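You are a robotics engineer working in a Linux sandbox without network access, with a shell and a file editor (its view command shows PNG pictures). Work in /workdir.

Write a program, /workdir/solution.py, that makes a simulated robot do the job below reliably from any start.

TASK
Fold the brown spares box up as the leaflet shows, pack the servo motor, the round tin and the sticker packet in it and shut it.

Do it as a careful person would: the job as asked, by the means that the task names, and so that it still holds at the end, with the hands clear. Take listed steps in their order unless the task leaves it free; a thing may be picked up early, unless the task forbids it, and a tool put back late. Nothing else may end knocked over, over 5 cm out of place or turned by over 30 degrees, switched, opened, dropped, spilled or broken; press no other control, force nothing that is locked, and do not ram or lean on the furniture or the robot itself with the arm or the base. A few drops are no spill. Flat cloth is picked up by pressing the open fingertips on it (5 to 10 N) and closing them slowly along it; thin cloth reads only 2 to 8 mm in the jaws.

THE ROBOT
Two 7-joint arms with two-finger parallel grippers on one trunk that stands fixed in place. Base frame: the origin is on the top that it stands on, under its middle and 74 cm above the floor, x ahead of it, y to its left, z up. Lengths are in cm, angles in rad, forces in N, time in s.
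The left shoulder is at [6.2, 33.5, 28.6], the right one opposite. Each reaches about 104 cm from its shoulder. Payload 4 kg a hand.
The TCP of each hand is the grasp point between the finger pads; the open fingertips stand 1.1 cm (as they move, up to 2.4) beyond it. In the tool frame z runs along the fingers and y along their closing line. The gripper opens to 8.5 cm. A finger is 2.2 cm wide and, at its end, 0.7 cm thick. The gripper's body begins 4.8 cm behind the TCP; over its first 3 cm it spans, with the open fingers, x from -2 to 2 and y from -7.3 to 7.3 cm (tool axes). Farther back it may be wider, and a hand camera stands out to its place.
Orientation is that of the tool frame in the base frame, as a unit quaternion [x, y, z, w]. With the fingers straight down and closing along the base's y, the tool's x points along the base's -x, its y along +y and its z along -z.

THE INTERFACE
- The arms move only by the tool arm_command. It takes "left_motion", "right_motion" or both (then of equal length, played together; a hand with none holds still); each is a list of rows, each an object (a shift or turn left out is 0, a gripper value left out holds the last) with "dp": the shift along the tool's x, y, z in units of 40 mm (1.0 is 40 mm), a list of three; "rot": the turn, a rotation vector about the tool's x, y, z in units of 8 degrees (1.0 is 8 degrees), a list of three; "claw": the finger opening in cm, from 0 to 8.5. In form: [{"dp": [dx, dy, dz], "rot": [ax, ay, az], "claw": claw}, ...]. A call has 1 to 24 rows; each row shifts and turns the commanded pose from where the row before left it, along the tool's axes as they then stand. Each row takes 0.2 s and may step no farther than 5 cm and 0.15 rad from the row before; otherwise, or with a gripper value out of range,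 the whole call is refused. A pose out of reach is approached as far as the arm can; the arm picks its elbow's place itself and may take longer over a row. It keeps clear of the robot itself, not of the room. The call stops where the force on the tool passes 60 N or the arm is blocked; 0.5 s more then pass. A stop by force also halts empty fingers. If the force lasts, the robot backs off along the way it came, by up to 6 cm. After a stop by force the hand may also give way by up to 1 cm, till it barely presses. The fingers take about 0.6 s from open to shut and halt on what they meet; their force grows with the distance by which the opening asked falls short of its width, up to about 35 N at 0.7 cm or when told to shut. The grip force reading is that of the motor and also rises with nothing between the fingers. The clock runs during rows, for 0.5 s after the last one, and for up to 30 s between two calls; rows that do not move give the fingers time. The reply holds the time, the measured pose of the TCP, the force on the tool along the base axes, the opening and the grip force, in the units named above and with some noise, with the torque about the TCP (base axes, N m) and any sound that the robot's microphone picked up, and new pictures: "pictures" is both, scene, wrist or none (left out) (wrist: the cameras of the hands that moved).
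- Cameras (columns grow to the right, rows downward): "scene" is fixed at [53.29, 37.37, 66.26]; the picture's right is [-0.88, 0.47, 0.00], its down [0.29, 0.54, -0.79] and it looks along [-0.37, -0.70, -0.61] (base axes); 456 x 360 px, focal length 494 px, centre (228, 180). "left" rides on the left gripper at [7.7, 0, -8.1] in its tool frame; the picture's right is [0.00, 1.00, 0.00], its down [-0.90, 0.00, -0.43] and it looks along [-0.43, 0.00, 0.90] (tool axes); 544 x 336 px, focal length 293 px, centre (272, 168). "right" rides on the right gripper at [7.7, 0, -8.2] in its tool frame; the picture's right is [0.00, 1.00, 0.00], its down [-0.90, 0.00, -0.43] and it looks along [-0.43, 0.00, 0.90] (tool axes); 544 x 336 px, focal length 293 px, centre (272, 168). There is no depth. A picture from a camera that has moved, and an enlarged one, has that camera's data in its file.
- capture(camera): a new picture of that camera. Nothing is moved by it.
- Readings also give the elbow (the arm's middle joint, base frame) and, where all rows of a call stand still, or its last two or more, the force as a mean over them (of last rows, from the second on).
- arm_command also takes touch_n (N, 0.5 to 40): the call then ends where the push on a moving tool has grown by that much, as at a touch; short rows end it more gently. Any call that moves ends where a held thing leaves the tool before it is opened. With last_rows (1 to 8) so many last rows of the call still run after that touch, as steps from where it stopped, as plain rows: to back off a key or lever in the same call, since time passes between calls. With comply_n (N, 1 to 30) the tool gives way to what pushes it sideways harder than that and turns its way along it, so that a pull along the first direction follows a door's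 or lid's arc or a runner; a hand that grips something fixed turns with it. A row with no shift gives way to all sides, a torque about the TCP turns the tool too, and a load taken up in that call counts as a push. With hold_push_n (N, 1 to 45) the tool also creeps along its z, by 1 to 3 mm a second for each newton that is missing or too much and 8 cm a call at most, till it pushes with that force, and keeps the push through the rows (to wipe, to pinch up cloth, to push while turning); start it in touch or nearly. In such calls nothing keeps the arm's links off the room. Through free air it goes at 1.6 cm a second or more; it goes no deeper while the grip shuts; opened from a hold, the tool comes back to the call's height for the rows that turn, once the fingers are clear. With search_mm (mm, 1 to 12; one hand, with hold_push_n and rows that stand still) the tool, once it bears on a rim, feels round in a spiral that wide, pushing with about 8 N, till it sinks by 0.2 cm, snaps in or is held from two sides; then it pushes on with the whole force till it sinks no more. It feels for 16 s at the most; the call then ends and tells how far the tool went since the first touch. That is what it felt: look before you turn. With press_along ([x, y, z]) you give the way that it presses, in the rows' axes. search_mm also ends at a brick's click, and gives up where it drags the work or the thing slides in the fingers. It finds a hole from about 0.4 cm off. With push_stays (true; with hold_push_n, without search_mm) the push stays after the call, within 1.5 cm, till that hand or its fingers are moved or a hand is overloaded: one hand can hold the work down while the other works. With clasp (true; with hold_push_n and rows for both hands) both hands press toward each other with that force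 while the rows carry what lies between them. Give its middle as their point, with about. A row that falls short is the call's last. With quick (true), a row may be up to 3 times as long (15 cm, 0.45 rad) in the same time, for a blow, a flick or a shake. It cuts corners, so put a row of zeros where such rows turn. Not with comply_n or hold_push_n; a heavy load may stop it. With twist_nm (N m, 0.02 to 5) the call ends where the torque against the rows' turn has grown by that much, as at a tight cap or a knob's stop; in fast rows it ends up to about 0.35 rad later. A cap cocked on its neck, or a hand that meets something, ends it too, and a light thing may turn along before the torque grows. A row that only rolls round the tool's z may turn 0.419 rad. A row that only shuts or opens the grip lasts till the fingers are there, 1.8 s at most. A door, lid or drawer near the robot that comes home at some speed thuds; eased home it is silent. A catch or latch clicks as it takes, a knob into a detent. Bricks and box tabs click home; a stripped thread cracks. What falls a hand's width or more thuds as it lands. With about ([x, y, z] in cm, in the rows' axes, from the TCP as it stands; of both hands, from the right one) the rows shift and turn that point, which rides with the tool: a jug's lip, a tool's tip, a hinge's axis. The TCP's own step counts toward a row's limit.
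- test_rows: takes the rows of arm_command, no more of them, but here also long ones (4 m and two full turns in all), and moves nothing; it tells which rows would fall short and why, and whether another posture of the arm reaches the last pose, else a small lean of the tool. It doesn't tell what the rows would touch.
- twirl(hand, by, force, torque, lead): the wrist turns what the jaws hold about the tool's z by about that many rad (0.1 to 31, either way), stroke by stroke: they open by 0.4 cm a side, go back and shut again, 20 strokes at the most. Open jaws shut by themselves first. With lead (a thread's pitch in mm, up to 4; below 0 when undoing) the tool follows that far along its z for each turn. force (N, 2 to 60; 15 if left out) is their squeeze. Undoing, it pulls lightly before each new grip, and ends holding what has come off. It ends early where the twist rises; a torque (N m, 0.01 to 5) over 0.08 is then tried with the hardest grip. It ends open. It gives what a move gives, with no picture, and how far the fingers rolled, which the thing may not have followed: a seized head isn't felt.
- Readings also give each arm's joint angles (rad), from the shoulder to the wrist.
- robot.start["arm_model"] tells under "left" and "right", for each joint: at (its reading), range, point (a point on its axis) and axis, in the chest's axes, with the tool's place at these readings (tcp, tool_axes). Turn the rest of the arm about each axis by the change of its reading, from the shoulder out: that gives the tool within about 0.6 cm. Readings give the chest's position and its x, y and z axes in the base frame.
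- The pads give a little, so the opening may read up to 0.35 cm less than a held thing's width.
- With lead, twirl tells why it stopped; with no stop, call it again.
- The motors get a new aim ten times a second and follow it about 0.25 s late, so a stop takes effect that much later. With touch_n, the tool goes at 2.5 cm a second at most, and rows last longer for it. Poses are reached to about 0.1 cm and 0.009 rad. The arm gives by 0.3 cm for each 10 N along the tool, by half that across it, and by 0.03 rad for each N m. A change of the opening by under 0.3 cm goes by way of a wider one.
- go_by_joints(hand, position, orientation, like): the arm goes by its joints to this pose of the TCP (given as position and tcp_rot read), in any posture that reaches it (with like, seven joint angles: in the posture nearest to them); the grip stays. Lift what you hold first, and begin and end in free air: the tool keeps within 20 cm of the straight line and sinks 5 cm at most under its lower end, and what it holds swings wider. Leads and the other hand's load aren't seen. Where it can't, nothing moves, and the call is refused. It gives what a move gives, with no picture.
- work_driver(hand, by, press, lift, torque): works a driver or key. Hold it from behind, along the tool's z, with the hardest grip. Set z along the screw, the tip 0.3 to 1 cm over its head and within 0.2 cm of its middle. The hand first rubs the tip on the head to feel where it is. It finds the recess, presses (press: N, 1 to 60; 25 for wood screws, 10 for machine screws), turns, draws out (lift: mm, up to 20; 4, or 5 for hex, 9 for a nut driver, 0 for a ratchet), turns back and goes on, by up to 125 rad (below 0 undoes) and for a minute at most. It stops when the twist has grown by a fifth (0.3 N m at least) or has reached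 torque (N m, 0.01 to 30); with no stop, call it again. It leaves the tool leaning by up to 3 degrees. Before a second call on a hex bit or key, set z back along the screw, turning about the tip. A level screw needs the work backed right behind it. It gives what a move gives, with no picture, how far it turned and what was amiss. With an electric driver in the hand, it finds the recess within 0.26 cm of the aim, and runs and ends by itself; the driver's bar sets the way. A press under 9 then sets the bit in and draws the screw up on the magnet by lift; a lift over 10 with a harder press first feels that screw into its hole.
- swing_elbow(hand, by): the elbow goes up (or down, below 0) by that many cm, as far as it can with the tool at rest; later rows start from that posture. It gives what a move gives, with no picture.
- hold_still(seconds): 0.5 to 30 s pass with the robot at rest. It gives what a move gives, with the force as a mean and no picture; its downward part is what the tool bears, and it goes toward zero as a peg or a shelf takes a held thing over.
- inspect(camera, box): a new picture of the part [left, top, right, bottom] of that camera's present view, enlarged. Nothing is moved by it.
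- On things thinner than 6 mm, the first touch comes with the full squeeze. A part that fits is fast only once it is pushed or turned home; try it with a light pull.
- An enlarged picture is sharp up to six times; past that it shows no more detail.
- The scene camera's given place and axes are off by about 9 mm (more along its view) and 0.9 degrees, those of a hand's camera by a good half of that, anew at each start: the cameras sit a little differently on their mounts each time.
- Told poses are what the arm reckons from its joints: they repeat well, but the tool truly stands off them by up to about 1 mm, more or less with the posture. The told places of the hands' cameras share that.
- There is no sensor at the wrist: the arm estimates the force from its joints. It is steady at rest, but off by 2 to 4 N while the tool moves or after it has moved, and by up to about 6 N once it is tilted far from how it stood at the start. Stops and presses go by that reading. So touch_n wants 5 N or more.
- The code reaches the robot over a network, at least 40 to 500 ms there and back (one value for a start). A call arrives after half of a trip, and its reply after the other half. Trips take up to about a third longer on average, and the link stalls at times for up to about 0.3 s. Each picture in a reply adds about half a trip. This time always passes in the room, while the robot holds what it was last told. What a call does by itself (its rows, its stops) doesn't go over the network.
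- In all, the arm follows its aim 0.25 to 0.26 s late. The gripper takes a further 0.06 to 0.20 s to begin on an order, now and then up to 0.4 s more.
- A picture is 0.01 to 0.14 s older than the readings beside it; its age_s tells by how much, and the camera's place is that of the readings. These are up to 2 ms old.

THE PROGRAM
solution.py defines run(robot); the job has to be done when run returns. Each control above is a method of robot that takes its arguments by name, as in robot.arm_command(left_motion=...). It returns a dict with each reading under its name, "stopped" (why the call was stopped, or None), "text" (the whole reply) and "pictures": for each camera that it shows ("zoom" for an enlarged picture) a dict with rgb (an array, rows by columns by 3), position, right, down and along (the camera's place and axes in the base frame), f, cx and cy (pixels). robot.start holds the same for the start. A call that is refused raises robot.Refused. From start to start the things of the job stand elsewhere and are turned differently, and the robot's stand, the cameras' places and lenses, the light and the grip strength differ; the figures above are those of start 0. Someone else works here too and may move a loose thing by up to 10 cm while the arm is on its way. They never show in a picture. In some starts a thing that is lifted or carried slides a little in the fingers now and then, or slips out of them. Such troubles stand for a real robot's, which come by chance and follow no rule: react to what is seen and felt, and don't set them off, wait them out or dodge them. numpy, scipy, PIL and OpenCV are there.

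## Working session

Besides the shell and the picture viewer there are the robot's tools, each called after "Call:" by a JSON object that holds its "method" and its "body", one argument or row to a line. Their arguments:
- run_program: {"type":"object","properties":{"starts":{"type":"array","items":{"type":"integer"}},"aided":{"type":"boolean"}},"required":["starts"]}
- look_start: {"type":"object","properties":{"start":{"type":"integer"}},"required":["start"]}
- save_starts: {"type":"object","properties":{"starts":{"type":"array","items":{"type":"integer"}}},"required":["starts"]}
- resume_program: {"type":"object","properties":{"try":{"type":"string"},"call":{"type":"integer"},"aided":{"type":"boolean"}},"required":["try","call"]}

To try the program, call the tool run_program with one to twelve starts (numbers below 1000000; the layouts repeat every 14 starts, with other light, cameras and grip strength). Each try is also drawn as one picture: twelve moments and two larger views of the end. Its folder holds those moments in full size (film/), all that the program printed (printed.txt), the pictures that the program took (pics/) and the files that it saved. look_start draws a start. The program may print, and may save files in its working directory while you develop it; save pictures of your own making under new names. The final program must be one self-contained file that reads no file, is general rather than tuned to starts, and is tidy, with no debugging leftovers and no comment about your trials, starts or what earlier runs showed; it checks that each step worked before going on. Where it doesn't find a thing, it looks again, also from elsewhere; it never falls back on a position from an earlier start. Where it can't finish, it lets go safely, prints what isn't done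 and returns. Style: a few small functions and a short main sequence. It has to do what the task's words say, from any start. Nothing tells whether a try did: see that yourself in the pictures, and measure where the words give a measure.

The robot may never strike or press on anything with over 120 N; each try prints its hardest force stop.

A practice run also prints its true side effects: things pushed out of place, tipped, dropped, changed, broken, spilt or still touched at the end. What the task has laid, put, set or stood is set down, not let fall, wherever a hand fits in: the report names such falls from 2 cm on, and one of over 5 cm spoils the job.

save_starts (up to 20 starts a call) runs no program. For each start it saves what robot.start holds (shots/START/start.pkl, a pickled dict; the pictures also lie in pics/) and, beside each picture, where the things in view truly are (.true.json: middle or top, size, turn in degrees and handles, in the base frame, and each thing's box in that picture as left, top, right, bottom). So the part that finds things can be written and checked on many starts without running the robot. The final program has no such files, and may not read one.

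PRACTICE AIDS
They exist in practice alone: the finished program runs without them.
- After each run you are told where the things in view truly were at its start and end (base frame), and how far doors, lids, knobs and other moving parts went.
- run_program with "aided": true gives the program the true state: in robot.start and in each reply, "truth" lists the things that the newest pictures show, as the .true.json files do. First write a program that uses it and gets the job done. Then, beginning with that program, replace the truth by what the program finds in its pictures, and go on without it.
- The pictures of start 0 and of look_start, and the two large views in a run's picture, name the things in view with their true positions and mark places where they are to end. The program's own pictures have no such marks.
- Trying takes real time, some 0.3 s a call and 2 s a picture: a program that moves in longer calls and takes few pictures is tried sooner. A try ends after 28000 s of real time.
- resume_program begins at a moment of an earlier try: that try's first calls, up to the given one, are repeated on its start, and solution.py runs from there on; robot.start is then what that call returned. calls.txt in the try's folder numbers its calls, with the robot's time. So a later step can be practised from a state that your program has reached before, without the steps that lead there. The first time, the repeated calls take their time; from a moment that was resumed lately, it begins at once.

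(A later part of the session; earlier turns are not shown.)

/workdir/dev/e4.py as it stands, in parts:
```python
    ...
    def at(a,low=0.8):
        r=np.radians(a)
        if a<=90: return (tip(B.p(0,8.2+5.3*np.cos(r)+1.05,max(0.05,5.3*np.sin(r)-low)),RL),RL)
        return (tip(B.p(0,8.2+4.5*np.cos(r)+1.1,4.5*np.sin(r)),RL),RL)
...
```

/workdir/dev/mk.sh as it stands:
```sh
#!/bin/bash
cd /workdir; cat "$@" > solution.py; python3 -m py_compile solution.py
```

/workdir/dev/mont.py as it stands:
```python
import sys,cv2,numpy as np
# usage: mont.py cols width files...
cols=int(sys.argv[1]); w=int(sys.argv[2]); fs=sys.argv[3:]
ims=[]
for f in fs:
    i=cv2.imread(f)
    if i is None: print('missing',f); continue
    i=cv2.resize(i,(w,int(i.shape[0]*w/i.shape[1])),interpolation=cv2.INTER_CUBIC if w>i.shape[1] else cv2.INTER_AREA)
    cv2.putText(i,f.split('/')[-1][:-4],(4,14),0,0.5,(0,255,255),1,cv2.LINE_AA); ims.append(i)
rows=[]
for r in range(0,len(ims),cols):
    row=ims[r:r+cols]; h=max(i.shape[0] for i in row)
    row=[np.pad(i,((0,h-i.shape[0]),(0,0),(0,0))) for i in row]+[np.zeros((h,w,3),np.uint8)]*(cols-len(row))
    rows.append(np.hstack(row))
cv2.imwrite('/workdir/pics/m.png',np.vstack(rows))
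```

View /workdir/pics/m.png

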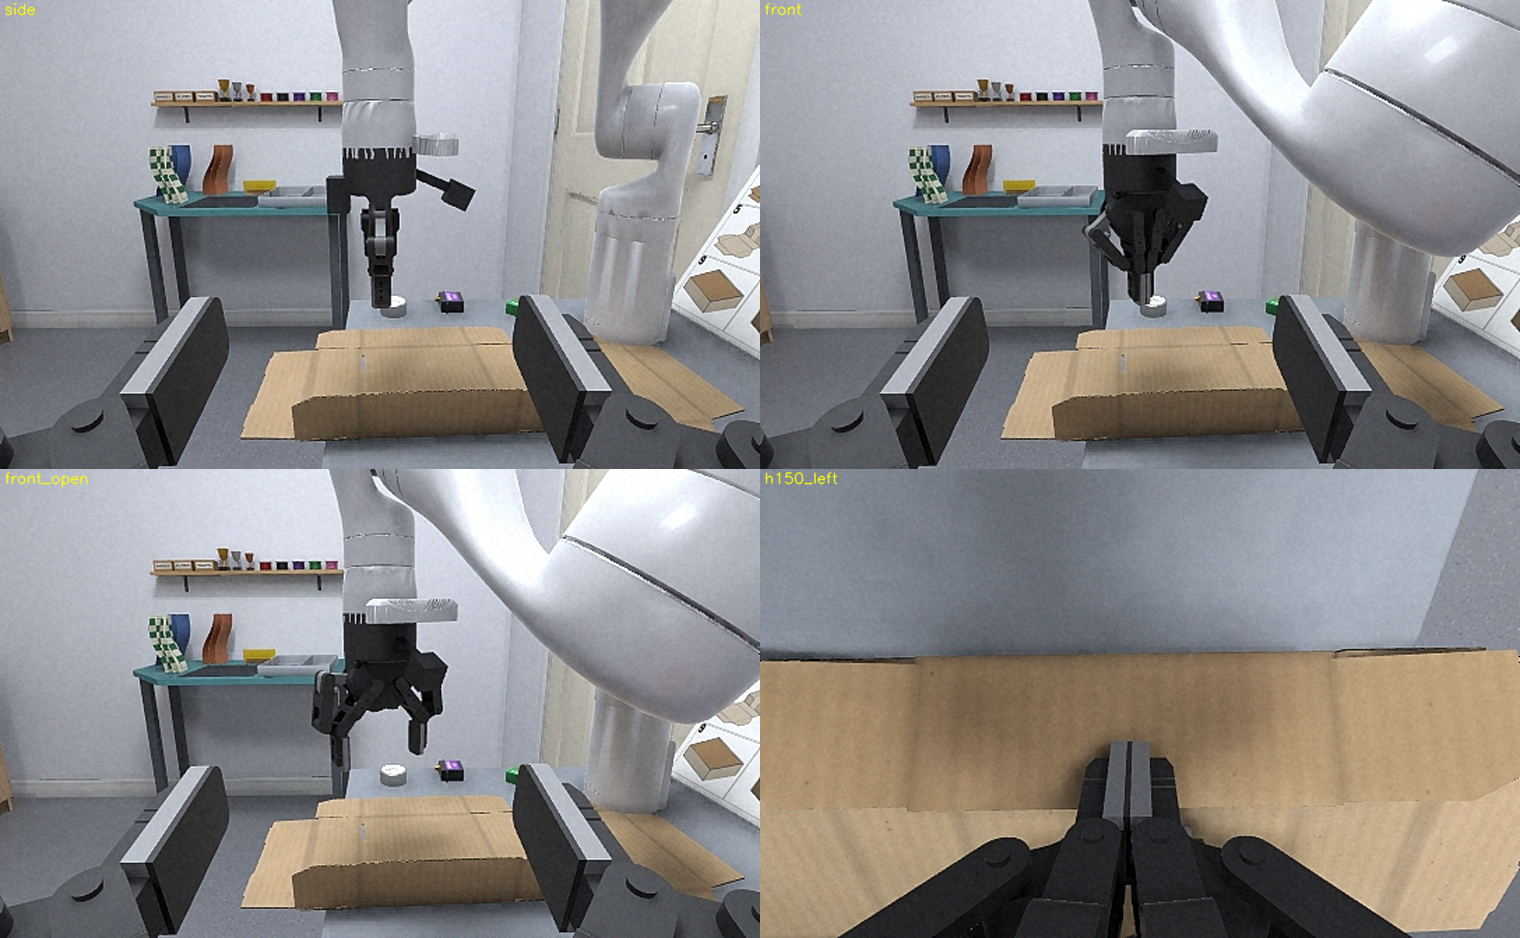

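```bash
cd /workdir && cat > dev/lib.py <<'EOF'
import numpy as np, cv2, pickle, json, time
from scipy.spatial.transform import Rotation as Rot
np.set_printoptions(precision=2, suppress=True, linewidth=160)
def A(*v): return np.array(v, float)
UP=A(0,0,1)
def unit(v): v=np.array(v,float); return v/np.linalg.norm(v)
def rotv(ax,deg): return Rot.from_rotvec(unit(ax)*np.radians(deg)).as_matrix()
def cs(deg): return np.cos(np.radians(deg)), np.sin(np.radians(deg))
def hand_axes(cam, lean=0, toward=0):
    """Fingers down, camera side at azimuth cam; wrist then leant by lean degrees toward azimuth toward."""
    c,s=cs(toward)
    return rotv((-s,c,0),lean)@rotv(UP,cam)@np.diag([1.,-1,-1])
def reach(o):
    s=-0.11+o/11.4
    return 2.36+5.7*(np.sqrt(1-s*s)-np.sqrt(1-0.11**2))
def tcp(p,R,o,at=(0,0,0)):
    """waypoint putting the tool point `at` (measured from the middle of the fingertips) on p"""
    return (np.array(p,float)-R@(A(*at)+A(0,0,reach(o))),R,o)
class Rig:
    def __init__(s, robot):
        s.robot=robot; s.last=dict(robot.start); s.n=0; s.cmd={}; s.verbose=True
        if 'left_position' not in s.last: s.call('hold_still',seconds=0.5)
        s.sync('left'); s.sync('right')
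    def call(s, name, **kw):
        r=getattr(s.robot,name)(**kw); s.last.update(r); s.n+=1; return r
    def pose(s,h):
        return np.array(s.last[h+'_position'],float), Rot.from_quat(s.last[h+'_tcp_rot']).as_matrix()
    def sync(s,h): s.cmd[h]=s.pose(h)
    def force(s,h): return np.array(s.last[h+'_ft_force'])
    def rows(s,h,path,step,turn):
        p,R=s.cmd[h]; rows=[]; poses=[]
        for w in path:
            q,Q=np.array(w[0],float),w[1]
            rv=Rot.from_matrix(R.T@Q).as_rotvec()
            n=max(1,int(np.ceil(max(np.linalg.norm(q-p)/step,np.linalg.norm(rv)/turn))))
            d=(q-p)/n
            for i in range(n):
                row={'dp':(R.T@d/4).tolist(),'rot':(np.degrees(rv/n)/8).tolist()}
                if len(w)>2 and w[2] is not None: row['claw']=float(w[2])
                rows.append(row); R=R@Rot.from_rotvec(rv/n).as_matrix(); p=p+d; poses.append((p,R))
            p,R=q,Q
        return rows,poses
    def go(s,h,path,step=3.5,turn=0.14,free=False,**kw):
        rows,poses=s.rows(h,path,step,turn)
        for i in range(0,len(rows),24):
            p0=s.cmd[h][0]
            r=s.call('arm_command',**{h+'_motion':rows[i:i+24]},**kw)
            s.cmd[h]=poses[min(i+24,len(rows))-1]
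            if r['stopped']:
                if 'as much as was asked' not in r['stopped']: print('   stopped:',r['stopped'])
                m=s.pose(h)[0]
                if 'touch_n' in kw:
                    d=unit(s.cmd[h][0]-p0); s.cmd[h]=(p0+d*((m-p0)@d),s.cmd[h][1])
                else: s.sync(h)
                break
        s.report(h,path[-1])
        if free: s.sync(h)
        return r
    def report(s,h,w):
        p,R=s.pose(h)
        if s.verbose: print(f"[{s.n}] t={s.last['time_s']:.0f} {h[0].upper()} {p} err {p-np.array(w[0])} {np.degrees(Rot.from_matrix(R.T@w[1]).magnitude()):.1f}d F {s.force(h)} o {s.last[h+'_opening']} q {np.array(s.last[h+'_joint angles']).round(1)}")
        extra=[l for l in s.last['text'].split('\n') if not l.startswith(('time_s','left_','right_','chest','left joints','right joints','stopped in row'))]
        if extra: print('   TEXT',extra)
    def snap(s,cam,name=None,box=None):
        r=s.call('capture',camera=cam) if box is None else s.call('inspect',camera=cam,box=[int(b) for b in box])
        pic=r['pictures'][cam if box is None else 'zoom']
        if name:
            cv2.imwrite(name+'.png',pic['rgb'][:,:,::-1])
            pickle.dump((pic,r.get('truth')),open(name+'.pkl','wb'))
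        return pic
def truth(r):
    return {x['name'].replace('brown spares box ',''):x for x in (r.get('truth') or [])}
class Box:
    def __init__(s,c,az):
        s.c=A(c[0],c[1],0); s.R=rotv(UP,az); s.az=az
    def p(s,*v): return s.c+s.R@np.array(v,float).ravel()
    def d(s,*v): return s.R@np.array(v,float).ravel()
    def w(s,way): return (s.p(way[0]),s.R@way[1])+tuple(way[2:])
    def ws(s,ways): return [s.w(x) for x in ways]
    def local(s,p): return s.R.T@(np.array(p)-s.c)
SHORT={'right side':'S+','left side':'S-','right front ear':'FE+','left front ear':'FE-','right back ear':'BE+','left back ear':'BE-','front wall':'FW','wall top':'WT','inner wall':'IW','back wall':'BW','lid':'LID','right lid wing':'W+','left lid wing':'W-','lid flap':'FLAP'}
def state(g,label='',cams=('scene',),name=None):
    T={}
    for c in cams:
        g.snap(c,(name+'_'+c) if name else None); T.update(truth(g.last))
    b=T.get('brown spares box')
    print('   STATE',label,(b['centre'],b['yaw'],b['tilt']) if b else None,' '.join(f"{SHORT[k]}={T[k]['now']:.0f}" for k in SHORT if k in T and abs(T[k]['now'])>0.9))
    return T
def true_box(T):
    """pose from all flat pivots, for better than the rounded yaw"""
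    loc={'right side':(0,8.09),'left side':(0,-8.09),'front wall':(7.46,0),'back wall':(-7.46,0)}
    b=T['brown spares box']; c=np.array(b['centre'][:2]); az=b['yaw']-90
    ns=[k for k in loc if k in T]
    if len(ns)>=3:
        P=np.array([T[k]['pivot'][:2] for k in ns]+[c]); Q=np.array([loc[k] for k in ns]+[(0,0)])
        a,q=P-P.mean(0),Q-Q.mean(0)
        az2=np.degrees(np.arctan2((q[:,0]*a[:,1]-q[:,1]*a[:,0]).sum(),(q*a).sum()))
        az=(az+az+((az2-az+180)%360-180))/2
        c=P.mean(0)-rotv(UP,az)[:2,:2]@Q.mean(0)
    return Box(c,az)
EOF
cat > dev/kin.py <<'EOF'
import sys; sys.path.insert(0,'/workdir/dev')
from lib import *
D=pickle.load(open('/workdir/shots/0/start.pkl','rb')); CH=A(0,0,28.58)
M={h:{k:np.array(v,float) for k,v in D['arm_model'][h].items()} for h in('left','right')}
def fk(h,q):
    m=M[h]; R=np.eye(3); t=CH.copy(); pts=[];axs=[]
    for i in range(7):
        p=R@m['point'][i]+t; a=R@unit(m['axis'][i]); pts.append(p);axs.append(a)
        Q=Rot.from_rotvec(a*(q[i]-m['at'][i])).as_matrix(); R=Q@R; t=Q@(t-p)+p
    U,_,V=np.linalg.svd(R@m['tool_axes'].T)
    return R@m['tcp']+t,U@V,np.array(pts),np.array(axs)
def ik(h,p,R,q0,it=60):
    q=np.array(q0,float); lim=M[h]['range']
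    for k in range(it):
        x,Q,pts,axs=fk(h,q)
        e=np.r_[(p-x)/30,Rot.from_matrix(R@Q.T).as_rotvec()]
        J=np.vstack([np.cross(axs,x-pts).T/30,axs.T])
        Ji=J.T@np.linalg.inv(J@J.T+1e-4*np.eye(6))
        g=np.zeros(7); g[2]=-q[2]*0.3
        mid=lim.mean(1); half=(lim[:,1]-lim[:,0])/2; u=(q-mid)/half; g-=np.sign(u)*np.maximum(abs(u)-0.85,0)*3
        dq=Ji@e+(np.eye(7)-Ji@J)@g*(k<it-10)
        q=np.clip(q+dq/max(1,np.abs(dq).max()/0.3),lim[:,0],lim[:,1])
    x,Q,pts,axs=fk(h,q)
    return q,np.linalg.norm(p-x)+10*Rot.from_matrix(R@Q.T).magnitude(),pts
def solve(h,p,R):
    best=None
    for j7 in (-2.2,0,2.2):
        q0=M[h]['at'].copy(); q0[6]=j7; q0[2]=q0[4]=0; q0[0]=0.9 if h=='left' else 0.5; q0[3]=1.5
        q,e,pts=ik(h,p,R,q0)
        s=e*10+abs(q[2])+abs(q[6])*0.1
        if best is None or s<best[0]: best=(s,q,e,pts)
    return best[1:]
def spheres(p,R,o):
    r=reach(o); S=[]
    for sg in(-1,1):
        S+=[(0,sg*(o/2+0.35),r-0.6,0.9),(0,sg*(o/2+0.5),r-2.2,1.2),(0,sg*(o/2+1.0),r-4,1.5),(0,sg*(3.0+o*0.28),-3.7,1.9),(0,sg*(4.6+o*0.08),-6.2,2.0),(6,sg*3,-13.6,2.2)]
    S+=[(0,0,-7.5,3.7),(0,0,-11,3.8),(0,0,-15,3.8),(0,0,-19,3.8),(0,0,-23,3.8),(0,0,-27,4.2),(0,0,-31,5),(-3.6,0,-8.7,2.1),(7.8,0,-8.8,2.1),(5.5,0,-13.6,2.4)]
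    S=np.array(S); return S[:,:3]@R.T+p,S[:,3]
def arm_spheres(pts):
    C=[];r=[]
    for a,b,ra in((pts[1],pts[3],4.8),(pts[3],pts[5],4.2),(pts[1]*A(1,1,0),pts[1],4.7)):
        for t in np.linspace(0,1,9): C.append(a+(b-a)*t); r.append(ra)
    return np.array(C),np.array(r)
def clear(a,b): return (np.linalg.norm(a[0][:,None]-b[0][None],axis=2)-a[1][:,None]-b[1][None]).min()
def body(h,w):
    q,e,pts=solve(h,w[0],w[1]); s=spheres(*w); a=arm_spheres(pts)
    return q,e,(np.vstack([s[0],a[0]]),np.r_[s[1],a[1]])
POLE=(np.array([(0,0,z) for z in range(0,90,3)],float),np.array([6 if z<13 else 2.5 for z in range(0,90,3)],float))
def check(h,path,other=None,label=''):
    ob=None
    if other is not None:
        oh='left' if h=='right' else 'right'; q,e,ob=body(oh,other); print(label,'holder',oh,q.round(1),f'e={e:.2f}')
    for w in path:
        q,e,b=body(h,w)
        print(label,'  ',h,w[0].round(1),q.round(1),f'e={e:.2f}',f'other {clear(b,ob):.1f}' if ob else '',f'pole {clear(b,POLE):.1f}')
if __name__=='__main__':
    print(fk('left',[1.265,0.845,0.143,1.553,-0.157,0.756,2.084])[:2])
    print(solve('left',A(25.9,-15.9,2.56),hand_axes(180))[:2])
    print(solve('right',A(33,-16,2.56),hand_axes(180))[:2])
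    for h in('left','right'):
        for cam in (0,90,180,270): print(h,cam,solve(h,A(33,-16,2.56),hand_axes(cam))[:2])
EOF
python3 dev/kin.py
```

```text
(array([ 25.97, -15.88,   2.52]), array([[-1., -0., -0.],
       [-0.,  1.,  0.],
       [ 0.,  0., -1.]]))
(array([ 1.18,  0.84,  0.  ,  1.55, -0.  ,  0.75,  1.96]), np.float64(2.0958874689485176e-14))
(array([ 0.55,  0.58, -0.01,  2.28,  0.03,  0.28,  2.56]), np.float64(5.1500822561887856e-14))
left 0 (array([ 1.07,  0.9 ,  0.  ,  1.42, -0.  ,  0.82, -1.06]), np.float64(4.5848552920032984e-14))
left 90 (array([ 1.08,  0.9 ,  0.03,  1.42, -0.04,  0.82, -2.61]), np.float64(2.4388437323753887e-14))
left 180 (array([ 1.06,  0.9 ,  0.  ,  1.42, -0.  ,  0.82,  2.08]), np.float64(2.4828651615365944e-14))
left 270 (array([ 1.06,  0.9 , -0.  ,  1.42,  0.  ,  0.82,  0.51]), np.float64(2.0596244402657483e-14))
right 0 (array([ 0.57,  0.58,  0.01,  2.28, -0.03,  0.28, -0.53]), np.float64(4.259510507279982e-14))
right 90 (array([ 0.54,  0.58, -0.03,  2.28,  0.06,  0.28,  0.95]), np.float64(5.893474298413104e-14))
right 180 (array([ 0.55,  0.58, -0.01,  2.28,  0.03,  0.28,  2.56]), np.float64(5.1500822561887856e-14))
right 270 (array([ 0.55,  0.58, -0.  ,  2.28,  0.01,  0.28, -2.14]), np.float64(3.3465441646690685e-14))
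```

```bash
cd /workdir && cat > dev/st.py <<'EOF'
SIGN={'left':1,'right':-1}
OTHER={'left':'right','right':'left'}
OUT={'left':450,'right':-90}
def cam_az(g,h):
    R=g.cmd[h][1]; z=R[:,2]
    x=Rot.align_vectors([[0,0,-1]],[z])[0].apply(R[:,0])
    a=np.degrees(np.arctan2(x[1],x[0])); mid=305 if h=='left' else 42
    return (a-mid+180)%360-180+mid
def roll_to(g,h,cam):
    a=cam_az(g,h); p,R=g.cmd[h]
    n=int(np.ceil(abs(cam-a)/22))
    if n>1:
        g.go(h,[(p,R@rotv(UP,-(cam-a)*(i+1)/n)) for i in range(n)],turn=0.41,free=True)
def travel(g,h,w,z=16):
    p,R=g.cmd[h]
    g.go(h,[(A(p[0],p[1],max(p[2],z)),R),(A(w[0][0],w[0][1],max(z,w[0][2])),w[1],w[2]),w])
def touch(g,h,depth=2.0,n=6,d=-UP):
    p,R=g.cmd[h]
    r=g.go(h,[(p+d*depth,R)],step=0.25,touch_n=n)
    return bool(r['stopped'])
def press(g,h,n,stay=True,rows=5):
    p,R=g.cmd[h]
    g.go(h,[(p,R)]*rows,hold_push_n=n,push_stays=stay,press_along=(R.T@-UP).tolist())
    g.sync(h)
def rise(g,h,z=16,o=None):
    p,R=g.cmd[h]; g.go(h,[(A(p[0],p[1],z),R,o)],free=True)
def hold(g,h,B,u,v,cam=None,lean=15,toward=None,o=5,n=16):
    cam=OUT[h] if cam is None else cam; toward=cam if toward is None else toward
    R=hand_axes(cam,lean,toward); side=np.sign(-R[2,0])*1.1
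    travel(g,h,B.w(tcp((u,v,1.3),R,o,(side,0,0))))
    touch(g,h); press(g,h,n)
def drag(g,h,B,G,u=0):
    R=hand_axes(360)
    travel(g,h,B.w(tcp((u,0,1.3),R,8)))
    touch(g,h); press(g,h,12,False)
    z=g.cmd[h][0][2]; w=G.w(tcp((u,0,0),R,8)); w[0][2]=z
    g.go(h,[w],step=0.8,turn=0.04,hold_push_n=12); g.sync(h)
    rise(g,h,5)
def fold_side(g,h,B,top=139):
    s=SIGN[h]; cam=OUT[h]
    R=hand_axes(cam); E=(-1.1,0,0)
    travel(g,h,B.w(tcp((0,s*14.3,1.0),R,0,E)))
    touch(g,h,n=5)
    p=g.pose(h)[0]; z0=p[2]-2.36
    g.cmd[h][0][2]=p[2]
    touch(g,h,2.0,6,B.d(0,-s,0))
    v0=abs(B.local(g.pose(h)[0])[1])-1.1
    print('table',z0,'edge',v0)
    hv=v0-5.3
    path=[]
    for a in np.arange(0,top+0.1,top/20):
        c,sn=cs(a); lean=np.interp(a,[5,45,90,140],[0,20,20,5])
        rad=np.interp(a,[0,7,35,55,100,140],[5.2,5.2,5.25,5.35,5.3,5.3])
        Rl=hand_axes(cam,lean,cam)
        low=np.interp(a,[0,35,70,100],[0.1,0.15,1.0,1.0])
        if a<=95: w=tcp((0,s*(hv+rad*c+0.1*sn),z0+0.1+rad*sn),Rl,0,(-1.1,0,-low))
        else: w=tcp((0,s*(hv+4.3*c+0.1*sn),z0+0.1+4.3*sn-0.1*c),Rl,0,E)
        path.append(B.w(w))
    for i in range(0,21,3):
        g.go(h,path[i:i+3],step=0.7)
        state(g,'',(h,))
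    return path
EOF
cat > dev/e5.py <<'EOF'
def run(robot):
    g=Rig(robot)
    B=true_box(truth(robot.start)); G=Box((35,-16),0)
    roll_to(g,'left',360)
    drag(g,'left',B,G)
    B=true_box(state(g,'dragged',('left','scene'),'a'))
    travel(g,'left',(A(35,5,20),hand_axes(360),0)); roll_to(g,'left',450)
    roll_to(g,'right',-90)
    hold(g,'right',B,1,-4)
    path=fold_side(g,'left',B)
    for t in (0,20):
        if t: g.go('left',path[12:],step=1); g.call('hold_still',seconds=t)
        state(g,'held',('left',))
        g.go('left',path[19:8:-1],step=1)
        state(g,'free',('left',))
    for i in range(2):
        g.go('left',path[12:],step=1);g.go('left',path[19:8:-1],step=1)
        state(g,'free',('left',))
    state(g,'',('scene',),'b')
EOF
dev/mk.sh dev/lib.py dev/st.py dev/e5.py
```

```text
(no output)
```

Call:
{"method": "run_program", "body": {
  "starts": [1],
  "aided": true
}}

```text
start 1: the program ran to its end; ended at 91 s after 47 calls; force stops 0; side effects: none; picture: runs/006_start1/film.png
truly, at the start (base frame, cm): brown spares box middle [25.2, -27.7, 0.1], turned 110.0 degrees; servo motor middle [40.3, -48.0, 1.0], turned -19.0 degrees; brown spares box inside top [25.1, -27.7, 0.2], turned 110.0 degrees; round tin middle [30.9, -51.2, 1.0], turned -116.0 degrees; sticker packet middle [19.1, -51.6, 0.9], turned -176.0 degrees; brown spares box right front ear middle [31.1, -14.2, 0.1], turned to -0.0 degrees (shut 90.0, open 0.0); brown spares box inner wall middle [40.1, -22.3, 0.1], turned to -0.0 degrees (shut 90.0, open 0.0); brown spares box wall top middle [37.5, -23.3, 0.1], turned to -0.0 degrees (shut 90.0, open 0.0); brown spares box front wall middle [34.7, -24.3, 0.1], turned to -0.0 degrees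 (shut 90.0, open 0.0); brown spares box right side middle [21.6, -17.6, 0.1], turned to -0.0 degrees (shut 90.0, open 0.0); red t-shirt middle [22.5, 19.8, 2.6], its own corners (two of the hem, then the upper outer ends) [[28.0, 22.1, 0.6], [25.4, 17.4, 0.2], [21.6, 23.1, 0.1], [22.6, 5.2, 0.7]], the middle of its top edge [18.5, 16.0, 0.2], 20% lying open; brown spares box left front ear middle [38.4, -34.3, 0.1], turned to -0.0 degrees (shut 90.0, open 0.0); brown spares box left side middle [28.9, -37.8, 0.1], turned to -0.0 degrees (shut 90.0, open 0.0); brown spares box right back ear middle [12.1, -21.0, 0.1], turned to 0.0 degrees (shut 90.0, open 0.0); brown spares box left back ear middle [19.4, -41.2, 0.1], turned to 0.0 degrees (shut 90.0, open 0.0); brown spares box back wall middle [15.7, -31.1, 0.1], turned to -0.0 degrees (shut 90.0, open 0.0)
truly, at the end (base frame, cm): brown spares box middle [32.6, -20.0, 0.1], turned 104.0 degrees; servo motor middle [40.3, -48.0, 1.0], turned -19.0 degrees; brown spares box inside top [32.5, -20.1, 0.2], turned 104.0 degrees; round tin middle [30.9, -51.2, 1.0], turned -116.0 degrees; sticker packet middle [19.1, -51.6, 0.9], turned -176.0 degrees; brown spares box right side middle [29.9, -9.6, 0.1], turned to 0.1 degrees (shut 90.0, open 0.0); brown spares box right back ear middle [20.2, -12.1, 0.1], turned to 0.3 degrees (shut 90.0, open 0.0); brown spares box right front ear middle [39.8, -7.2, 0.1], turned to 0.2 degrees (shut 90.0, open 0.0); brown spares box back wall middle [22.8, -22.5, 0.1], turned to -0.0 degrees (shut 90.0, open 0.0); brown spares box front wall middle [42.4, -17.6, 0.1], turned to 0.1 degrees (shut 90.0, open 0.0); brown spares box wall top middle [45.2, -16.8, 0.1], turned to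 0.0 degrees (shut 90.0, open 0.0); brown spares box right lid wing middle [10.6, -15.5, 0.1], turned to 0.0 degrees (shut 90.0, open 0.0); brown spares box inner wall middle [48.0, -16.1, 0.1], turned to -0.0 degrees (shut 90.0, open 0.0); brown spares box left side middle [35.2, -30.5, 0.1], turned to 0.3 degrees (shut 90.0, open 0.0); brown spares box lid middle [13.3, -24.9, 0.1], turned to 0.0 degrees (shut 90.0, open 0.0); brown spares box left back ear middle [25.5, -32.9, 0.1], turned to 0.3 degrees (shut 90.0, open 0.0)
truly, parts that move: brown spares box right front ear turns from 90 (shut) to 0 (open) degrees: -0 at the start, -0 to 0.2 on the way, 0.2 at the end; brown spares box inner wall turns from 90 (shut) to 0 (open) degrees: -0 at the start, -0 to -0 on the way, -0 at the end; brown spares box wall top turns from 90 (shut) to 0 (open) degrees: -0 at the start, -0 to -0 on the way, 0 at the end; brown spares box front wall turns from 90 (shut) to 0 (open) degrees: -0 at the start, -0 to 0.1 on the way, 0.1 at the end; brown spares box right side turns from 90 (shut) to 0 (open) degrees: -0 at the start, -0 to 0.4 on the way, 0.1 at the end; brown spares box left front ear turns from 90 (shut) to 0 (open) degrees: -0 at the start, -0 to 0.2 on the way, 0.2 at the end; brown spares box left side turns from 90 (shut) to 0 (open) degrees: -0 at the start, -0 to 0.3 on the way, 0.3 at the end; brown spares box right back ear turns from 90 (shut) to 0 (open) degrees: 0 at the start, 0 to 0.3 on the way, 0.3 at the end
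 0.5d F [-0.2 -0.4  0. ] o 0.0 q [ 1.5  0.8  0.8  1.9 -0.8  0.8 -2.1]
table 0.040000000000000036 edge 12.26912876742677
[19] t=41 L [28.69 -5.97  3.51] err [-0.09  0.01 -0.03] 0.6d F [-0.8 -1.3 -1.7] o 0.0 q [ 1.5  0.8  0.7  1.9 -0.9  0.7 -2.1]
   STATE  ([32.6, -20.0, 0.1], 104.0, 0) 
[21] t=42 L [28.78 -6.33  4.97] err [-0.1  -0.01 -0.02] 0.3d F [-1.1 -1.8 -0.8] o 0.0 q [ 1.4  0.7  0.6  2.1 -1.1  0.5 -1.8]
   STATE  ([32.6, -20.0, 0.1], 104.0, 0) 
[23] t=44 L [29.1  -7.56  5.77] err [-0.13 -0.01 -0.01] 0.7d F [-0.7 -1.1 -0.8] o 0.0 q [ 1.3  0.6  0.4  2.1 -1.3  0.4 -1.6]
   STATE  ([32.6, -20.0, 0.1], 104.0, 0) 
[25] t=45 L [29.63 -9.36  6.25] err [-0.11 -0.    0.03] 0.6d F [-0.1 -1.5  0. ] o 0.0 q [ 1.3  0.6  0.5  2.1 -1.2  0.4 -1.7]
   STATE  ([32.6, -20.0, 0.1], 104.0, 0) 
[27] t=46 L [ 30.12 -10.86   6.29] err [-0.04 -0.04 -0.04] 0.4d F [-0.9 -1.2 -0.1] o 0.0 q [ 1.4  0.7  0.6  2.  -1.1  0.5 -1.8]
   STATE  ([32.6, -20.0, 0.1], 104.0, 0) 
[29] t=48 L [ 30.51 -12.53   6.03] err [-0.11 -0.06 -0.04] 0.4d F [-0.1  0.3 -0.7] o 0.0 q [ 1.5  0.8  0.7  1.8 -0.9  0.7 -2.1]
   STATE  ([32.6, -20.0, 0.1], 104.0, 0) 
[31] t=49 L [ 30.88 -13.9    5.26] err [-0.15 -0.01 -0.02] 0.6d F [-0.2 -1.1 -0.1] o 0.0 q [ 1.5  0.9  0.8  1.7 -0.8  0.9 -2.3]
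   STATE  ([32.6, -20.0, 0.1], 104.0, 0) 
   STATE held ([32.6, -20.0, 0.1], 104.0, 0) 
[34] t=53 L [29.33 -8.17  5.93] err [-0.06 -0.03 -0.02] 0.6d F [ 0.6 -1.4 -0.2] o 0.0 q [ 1.3  0.6  0.4  2.1 -1.3  0.4 -1.6]
   STATE free ([32.6, -20.0, 0.1], 104.0, 0) 
[36] t=56 L [ 30.95 -13.94   5.31] err [-0.08 -0.05  0.03] 0.2d F [-0.5 -0.6  0.4] o 0.0 q [ 1.5  0.9  0.7  1.7 -0.8  0.9 -2.3]
   STATE held ([32.6, -20.0, 0.1], 104.0, 0) 
[39] t=79 L [29.27 -8.2   5.98] err [-0.12 -0.06  0.03] 0.4d F [ 0.4 -1.7 -0.9] o 0.0 q [ 1.3  0.6  0.4  2.1 -1.3  0.4 -1.6]
   STATE free ([32.6, -20.0, 0.1], 104.0, 0) 
[41] t=82 L [ 30.95 -13.89   5.23] err [-0.08  0.   -0.05] 0.6d F [-0.2 -0.2  0.9] o 0.0 q [ 1.5  0.9  0.7  1.7 -0.8  0.8 -2.3]
[42] t=85 L [29.32 -8.19  5.91] err [-0.07 -0.05 -0.04] 0.7d F [ 0.3 -1.  -0.1] o 0.0 q [ 1.3  0.6  0.4  2.1 -1.3  0.4 -1.6]
   STATE free ([32.6, -20.0, 0.1], 104.0, 0) 
[44] t=88 L [ 30.96 -13.92   5.26] err [-0.07 -0.03 -0.02] 0.4d F [ 1.3  0.3 -0.2] o 0.0 q [ 1.5  0.9  0.7  1.7 -0.8  0.8 -2.3]
[45] t=91 L [29.28 -8.17  5.91] err [-0.11 -0.03 -0.04] 0.5d F [-1.2 -0.8 -0.4] o 0.0 q [ 1.3  0.6  0.4  2.1 -1.3  0.4 -1.6]
   STATE free ([32.6, -20.0, 0.1], 104.0, 0) 
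   STATE  ([32.6, -20.0, 0.1], 104.0, 0)
```

```bash
cd /workdir/runs/006_start1; head -22 printed.txt | cut -c1-170; python3 /workdir/dev/mont.py 2 600 a_scene.png a_left.png
```

```text
[1] t=3 L [37.45 -3.33 24.2 ] err [-0.03 -0.02  0.  ] 0.4d F [-0.5  0.2 -0.6] o 8.51 q [ 1.6  0.9  1.6  1.5 -0.9  1.6 -0.1]
[2] t=6 L [ 25.15 -27.66   2.62] err [-0.07  0.04  0.03] 0.4d F [-0.5  0.6 -0.7] o 8.03 q [ 1.7  1.4  1.4  1.1 -1.3  1.5 -1. ]
[3] t=9 L [ 25.19 -27.59   1.5 ] err [-0.03  0.11  0.91] 0.2d F [-0.9  0.9  0.4] o 8.03 q [ 1.7  1.4  1.3  1.1 -1.3  1.5 -1. ]
[4] t=10 L [ 25.21 -27.66   1.38] err [-0.01  0.04 -0.12] 0.3d F [-0.5  3.2 13. ] o 8.19 q [ 1.7  1.4  1.3  1.1 -1.3  1.5 -1. ]
[5] t=15 L [ 34.68 -16.25   0.88] err [-0.32 -0.25 -0.5 ] 0.6d F [-2.3 -4.6  9. ] o 8.38 q [ 1.6  1.3  1.3  1.4 -1.2  1.3 -0.3]
   stopped: stopped in row 2 (left hand): the held thing left the tool; the commanded pose is now the measured one
[6] t=16 L [ 34.88 -16.05   2.19] err [ 0.2   0.2  -2.81] 0.3d F [-0.8  0.1  0.5] o 8.03 q [ 1.6  1.3  1.3  1.4 -1.2  1.3 -0.3]
   STATE dragged ([32.4, -18.8, 0.1], 106.0, 0) 
[9] t=20 L [34.9   5.01 19.79] err [-0.1   0.01 -0.21] 0.3d F [-0.2  0.1 -0.2] o 0.0 q [ 1.7  0.8  1.6  1.8 -0.8  1.4  0.1]
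[10] t=22 L [34.91  5.03 19.82] err [-0.09  0.03 -0.18] 0.5d F [-0.3 -1.  -0.9] o 0.0 q [ 1.6  1.1  1.9  1.8 -1.   1.7 -1.2]
[11] t=24 R [ 41.75 -56.66  30.35] err [-0.16 -0.03 -0.08] 179.4d F [ 1.6  0.2 -0.4] o 8.51 q [ 0.2  1.1  2.1  1.5 -1.1  2.  -3.1]
   TEXT ['right hand out of reach, approached as far as the arm can: row 5 (row 5: joint 6, 7 at its end (1 is at the shoulder); short by 0.2 cm and 0.244 rad)']
[13] t=27 R [ 41.59 -55.02  24.2 ] err [  7.26 -33.15  20.61] 164.4d F [ 0.2  0.5 -0.1] o 4.99 q [ 0.2  1.1  2.   1.7 -1.1  1.9 -3. ]
[14] t=29 R [ 41.66 -54.53  22.33] err [  7.33 -32.66  20.74] 164.4d F [ 1.4 -0.1  0.1] o 4.99 q [ 0.3  1.2  2.   1.8 -1.1  1.9 -3. ]
[15] t=31 R [ 41.65 -53.8   19.4 ] err [  7.32 -31.93  17.81] 164.4d F [ 1.  -0.9  0.3] o 4.99 q [ 0.3  1.2  2.   1.8 -1.1  1.8 -3. ]
[16] t=35 L [28.12 -4.04  3.45] err [-0.09 -0.05  0.09] 0.5d F [-0.1  1.   1. ] o 0.0 q [ 1.5  0.8  0.8  1.9 -0.8  0.8 -2.1]
[17] t=37 L [28.17 -4.04  2.4 ] err [-0.04 -0.05  1.04] 0.5d F [0.6 1.  0. ] o 0.0 q [ 1.5  0.8  0.8  1.9 -0.8  0.7 -2.1]
[18] t=40 L [28.66 -5.97  2.41] err [-0.1  -0.06  0.01] 0.5d F [-0.2 -0.4  0. ] o 0.0 q [ 1.5  0.8  0.8  1.9 -0.8  0.8 -2.1]
table 0.040000000000000036 edge 12.26912876742677
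[19] t=41 L [28.69 -5.97  3.51] err [-0.09  0.01 -0.03] 0.6d F [-0.8 -1.3 -1.7] o 0.0 q [ 1.5  0.8  0.7  1.9 -0.9  0.7 -2.1]
   STATE  ([32.6, -20.0, 0.1], 104.0, 0) 
[21] t=42 L [28.78 -6.33  4.97] err [-0.1  -0.01 -0.02] 0.3d F [-1.1 -1.8 -0.8] o 0.0 q [ 1.4  0.7  0.6  2.1 -1.1  0.5 -1.8]
```

View /workdir/pics/m.png

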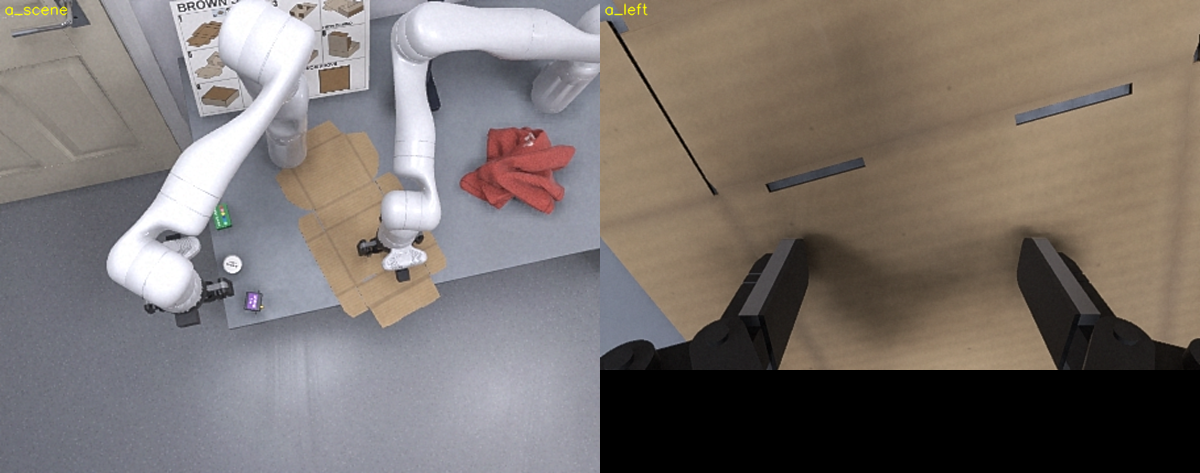

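```bash
cd /workdir && python3 - <<'EOF'
s=open('dev/lib.py').read()
s=s.replace("def A(*v)","_log=open('log.txt','w')\ndef print(*a):\n    _log.write(' '.join(str(x) for x in a)+'\\n'); _log.flush()\ndef A(*v)",1)
s=s.replace("""                m=s.pose(h)[0]
                if 'touch_n' in kw:""","""                m=s.pose(h)[0]
                if 'held thing left' in r['stopped']:
                    s.sync(h); k=int(r['stopped'].split('row ')[1].split()[0])
                    rest=[(p,R,row.get('claw')) for (p,R),row in zip(poses,rows)][i+k-1:]
                    return s.go(h,rest,step*1.2,min(turn*1.05,0.149),free,**kw)
                if 'touch_n' in kw:""")
open('dev/lib.py','w').write(s)
s=open('dev/kin.py').read()
s=s.replace("from lib import *","from lib import *\nfrom builtins import print")
open('dev/kin.py','w').write(s)
s=open('dev/st.py').read()
s=s.replace("OUT={'left':450,'right':-90}","OUT={'left':90,'right':-90}")
s=s.replace("""    a=np.degrees(np.arctan2(x[1],x[0])); mid=305 if h=='left' else 42
""","""    a=np.degrees(np.arctan2(x[1],x[0])); d=g.cmd[h][0]-A(6,33*SIGN[h],0)
    mid=np.degrees(np.arctan2(d[1],d[0])-SIGN[h]*g.last[h+'_joint angles'][6])
""")
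s+='''
LIKE={'left':[0.9,0.6,0,1.4,0,1.1,-1.0],'right':[0.3,0.4,0,1.8,0,0.9,-0.5]}
def jump(g,h,p,R,like):
    g.call('go_by_joints',hand=h,position=[float(x) for x in p],orientation=Rot.from_matrix(R).as_quat().tolist(),like=like)
    g.sync(h); g.report(h,(p,R))
'''
open('dev/st.py','w').write(s)
EOF
cat > dev/e6.py <<'EOF'
def run(robot):
    g=Rig(robot)
    B=true_box(truth(robot.start)); h='left'
    jump(g,'left',A(35,-5,25),hand_axes(0),LIKE['left'])
    jump(g,'right',A(40,-45,25),hand_axes(0),LIKE['right'])
    def pull(at,d,n,step,o=0,turn=0,cam=0,mode='force'):
        nonlocal B
        R=hand_axes(cam)
        travel(g,h,B.w(tcp((at[0],at[1],1.0),R,o)),z=4)
        g.verbose=False
        touch(g,h); press(g,h,n,False); g.verbose=True
        p,R=g.cmd[h]
        if mode=='force': g.go(h,[(p+A(*d,0),rotv(UP,turn)@R)],step=step,turn=0.03,hold_push_n=n)
        else: g.go(h,[(p+A(*d,-0.25),rotv(UP,turn)@R)],step=step,turn=0.03)
        g.sync(h); rise(g,h,4.5)
        N=true_box(state(g,'',('scene',)))
        print('PULL',at,d,n,step,o,turn,mode,'moved',N.p(*at,0)-B.p(*at,0),'turned',round(N.az-B.az,1)); B=N
    pull((0,0),(5,0),8,0.5)
    pull((0,0),(0,5),8,0.5)
    pull((0,0),(0,5),20,0.5)
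    pull((0,0),(0,-5),20,2)
    pull((0,0),(0,5),4,0.5)
    pull((0,0),(0,-5),8,0.5,mode='pos')
    pull((6.5,7),(0,-4),8,0.5)
    pull((-24,0),(0,5),8,0.5)
    pull((-10,9),(0,0),10,0.5,8,-15,0)
    pull((0,11),(0,0),10,0.5,8,15,0)
EOF
dev/mk.sh dev/lib.py dev/st.py dev/e6.py
```

```text
(no output)
```

Call:
{"method": "run_program", "body": {
  "starts": [1],
  "aided": true
}}

```text
start 1: the program ran to its end; ended at 107 s after 63 calls; force stops 0; side effects: none; picture: runs/007_start1/film.png
truly, at the start (base frame, cm): brown spares box middle [25.2, -27.7, 0.1], turned 110.0 degrees; servo motor middle [40.3, -48.0, 1.0], turned -19.0 degrees; brown spares box inside top [25.1, -27.7, 0.2], turned 110.0 degrees; round tin middle [30.9, -51.2, 1.0], turned -116.0 degrees; sticker packet middle [19.1, -51.6, 0.9], turned -176.0 degrees; brown spares box right front ear middle [31.1, -14.2, 0.1], turned to -0.0 degrees (shut 90.0, open 0.0); brown spares box inner wall middle [40.1, -22.3, 0.1], turned to -0.0 degrees (shut 90.0, open 0.0); brown spares box wall top middle [37.5, -23.3, 0.1], turned to -0.0 degrees (shut 90.0, open 0.0); brown spares box front wall middle [34.7, -24.3, 0.1], turned to -0.0 degrees (shut 90.0, open 0.0); brown spares box right side middle [21.6, -17.6, 0.1], turned to -0.0 degrees (shut 90.0, open 0.0); red t-shirt middle [22.5, 19.8, 2.6], its own corners (two of the hem, then the upper outer ends) [[28.0, 22.1, 0.6], [25.4, 17.4, 0.2], [21.6, 23.1, 0.1], [22.6, 5.2, 0.7]], the middle of its top edge [18.5, 16.0, 0.2], 20% lying open; brown spares box left front ear middle [38.4, -34.3, 0.1], turned to -0.0 degrees (shut 90.0, open 0.0); brown spares box left side middle [28.9, -37.8, 0.1], turned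 to -0.0 degrees (shut 90.0, open 0.0); brown spares box right back ear middle [12.1, -21.0, 0.1], turned to 0.0 degrees (shut 90.0, open 0.0); brown spares box left back ear middle [19.4, -41.2, 0.1], turned to 0.0 degrees (shut 90.0, open 0.0); brown spares box back wall middle [15.7, -31.1, 0.1], turned to -0.0 degrees (shut 90.0, open 0.0)
truly, at the end (base frame, cm): brown spares box middle [28.5, -28.0, 0.1], turned 94.0 degrees; servo motor middle [40.3, -48.0, 1.0], turned -19.0 degrees; brown spares box inside top [28.4, -28.0, 0.2], turned 94.0 degrees; round tin middle [30.9, -51.2, 1.0], turned -116.0 degrees; sticker packet middle [19.1, -51.6, 0.9], turned -176.0 degrees; brown spares box right side middle [27.7, -17.3, 0.1], turned to 0.1 degrees (shut 90.0, open 0.0); brown spares box right back ear middle [17.7, -18.1, 0.1], turned to 0.0 degrees (shut 90.0, open 0.0); brown spares box right front ear middle [37.9, -16.6, 0.1], turned to 0.2 degrees (shut 90.0, open 0.0); brown spares box back wall middle [18.5, -28.8, 0.1], turned to 0.0 degrees (shut 90.0, open 0.0); brown spares box front wall middle [38.6, -27.3, 0.1], turned to 0.0 degrees (shut 90.0, open 0.0); brown spares box wall top middle [41.5, -27.1, 0.1], turned to -0.0 degrees (shut 90.0, open 0.0); brown spares box right lid wing middle [7.6, -19.8, 0.1], turned to 0.2 degrees (shut 90.0, open 0.0); brown spares box inner wall middle [44.4, -26.9, 0.1], turned to -0.0 degrees (shut 90.0, open 0.0); brown spares box left side middle [29.3, -38.8, 0.1], turned to 0.4 degrees (shut 90.0, open 0.0); brown spares box lid middle [8.7, -29.5, 0.1], turned to -0.0 degrees (shut 90.0, open 0.0); brown spares box left back ear middle [19.3, -39.5, 0.1], turned to 0.3 degrees (shut 90.0, open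 0.0)
truly, parts that move: brown spares box right front ear turns from 90 (shut) to 0 (open) degrees: -0 at the start, -0 to 0.2 on the way, 0.2 at the end; brown spares box inner wall turns from 90 (shut) to 0 (open) degrees: -0 at the start, -0 to -0 on the way, -0 at the end; brown spares box wall top turns from 90 (shut) to 0 (open) degrees: -0 at the start, -0 to -0 on the way, -0 at the end; brown spares box front wall turns from 90 (shut) to 0 (open) degrees: -0 at the start, -0 to 0.1 on the way, 0 at the end; brown spares box right side turns from 90 (shut) to 0 (open) degrees: -0 at the start, -0.1 to 0.4 on the way, 0.1 at the end; brown spares box left front ear turns from 90 (shut) to 0 (open) degrees: -0 at the start, -0 to 0.2 on the way, 0.2 at the end; brown spares box left side turns from 90 (shut) to 0 (open) degrees: -0 at the start, -0 to 0.4 on the way, 0.4 at the end; brown spares box right back ear turns from 90 (shut) to 0 (open) degrees: 0 at the start, 0 to 0.5 on the way, 0 at the end
```

```bash
cd /workdir/runs/007_start1; head -2 log.txt; grep -B3 PULL log.txt | grep -v STATE | grep -v '^--' | awk 'NR%3!=2' | cut -c1-110; grep -c stopped log.txt
```

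```text
[1] t=10 L [35.02 -5.04 25.01] err [ 0.02 -0.04  0.01] 0.2d F [-0.2  0.3  0.4] o 8.51 q [ 0.9  0.4 -0.   1.5  0.   1.2 -0.9]
[2] t=19 R [ 39.95 -45.02  25.01] err [-0.05 -0.02  0.01] 0.1d F [ 0.9  0.2 -0.9] o 8.51 q [-0.4  0.2 -0.1  1.8  0.   1.1  0.3]
[6] t=28 L [ 30.04 -27.85   2.57] err [-0.2  -0.18  0.01] 0.3d F [-3.2  1.2  6.4] o 0.0 q [ 1.2  1.1  0.1  0.9
PULL (0, 0) (5, 0) 8 0.5 0 0 force moved [ 3.48 -0.32  0.  ] turned -0.6
[12] t=36 L [ 28.79 -23.52   2.56] err [ 0.03 -0.41 -0.03] 0.5d F [-1.3 -4.4  8.5] o 0.0 q [ 1.2  1.   0.1  1.
PULL (0, 0) (0, 5) 8 0.5 0 0 force moved [0.1  3.36 0.  ] turned 1.7
[18] t=45 L [ 28.84 -20.77   2.56] err [ 0.01 -0.96  0.01] 1.5d F [-0.8 -8.6 21.1] o 0.0 q [ 1.2  0.9  0.1  1.
PULL (0, 0) (0, 5) 20 0.5 0 0 force moved [0.06 3.96 0.  ] turned 1.1
[24] t=52 L [ 29.07 -25.8    2.57] err [0.2  0.01 0.03] 0.2d F [-1.   5.1 18.6] o 0.0 q [ 1.2  1.   0.1  1.1 -
PULL (0, 0) (0, -5) 20 2 0 0 force moved [ 0.24 -4.4   0.  ] turned -1.9
[30] t=61 L [ 29.06 -20.15   2.6 ] err [-0.1  -0.03  0.01] 0.2d F [ 0.  -2.2  2.6] o 0.0 q [ 1.2  0.9  0.1  1.
PULL (0, 0) (0, 5) 4 0.5 0 0 force moved [0.04 3.12 0.  ] turned 1.0
[36] t=69 L [ 29.3  -27.06   2.56] err [0.18 0.08 0.24] 0.2d F [-0.4  4.7 11.1] o 0.0 q [ 1.2  1.1  0.1  1.  -
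PULL (0, 0) (0, -5) 8 0.5 0 0 pos moved [ 0.16 -3.82  0.  ] turned -1.3
[42] t=78 L [ 33.22 -20.97   2.59] err [0.11 0.08 0.01] 0.2d F [0.5 2.2 8.3] o 0.0 q [ 1.1  1.   0.1  1.2 -0.1
PULL (6.5, 7) (0, -4) 8 0.5 0 0 force moved [ 0.28 -2.92  0.  ] turned -1.8
[48] t=88 L [ 16.83 -25.72   2.57] err [-0.02 -0.48  0.  ] 0.7d F [ 0.9 -3.2  7.9] o 0.0 q [ 1.4  1.   0.1  1.
PULL (-24, 0) (0, 5) 8 0.5 0 0 force moved [-0.11  3.64  0.  ] turned -0.9
   stopped: stopped in row 1 (left hand): the held thing left the tool; the commanded pose is now the measured
PULL (-10, 9) (0, 0) 10 0.5 8 -15 force moved [-0.01 -0.32  0.  ] turned -13.9
[61] t=106 L [ 27.14 -17.64   1.28] err [ 0.13  0.01 -0.02] 0.5d F [ 0.4  0.  10.2] o 8.16 q [ 1.2  0.9  0.1  
PULL (0, 11) (0, 0) 10 0.5 8 15 force moved [0.77 0.33 0.  ] turned 1.0
1
```

```bash
cd /workdir && python3 - <<'EOF'
s=open('dev/st.py').read()
a=s.index('def drag'); b=s.index('def fold_side')
s=s[:a]+'''def drag(g,h,B,G,at=(-10,8.2)):
    R=hand_axes(0)
    travel(g,h,B.w(tcp((*at,1.0),R,7.5)),z=5)
    touch(g,h); press(g,h,9,False,3)
    p,R=g.cmd[h]
    d=G.p(*at,0)-B.p(*at,0)
    g.go(h,[(p+1.12*d,rotv(UP,1.05*(G.az-B.az))@R)],step=1.5,turn=0.05,hold_push_n=9); g.sync(h)
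    rise(g,h,5)
'''+s[b:]
open('dev/st.py','w').write(s)
EOF
cat > dev/e5.py <<'EOF'
def run(robot):
    g=Rig(robot)
    B=true_box(truth(robot.start)); G=Box((35,-16),0)
    jump(g,'left',A(35,-5,25),hand_axes(0),LIKE['left'])
    jump(g,'right',A(40,-45,25),hand_axes(-90),LIKE['right'])
    for i in range(4):
        if np.linalg.norm(B.c-G.c)<1 and abs(B.az-G.az)<2.5: break
        drag(g,'left',B,G)
        B=true_box(state(g,'dragged',('left','scene')))
    travel(g,'left',(A(35,5,20),hand_axes(0),0)); roll_to(g,'left',90)
    hold(g,'right',B,1,-4)
    path=fold_side(g,'left',B)
    for t in (0,20):
        if t: g.go('left',path[12:],step=1); g.call('hold_still',seconds=t)
        state(g,'held',('left',))
        g.go('left',path[19:8:-1],step=1)
        state(g,'free',('left',))
    for i in range(2):
        g.go('left',path[12:],step=1);g.go('left',path[19:8:-1],step=1)
        state(g,'free',('left',))
    state(g,'',('scene',),'b')
EOF
dev/mk.sh dev/lib.py dev/st.py dev/e5.py
```

```text
(no output)
```

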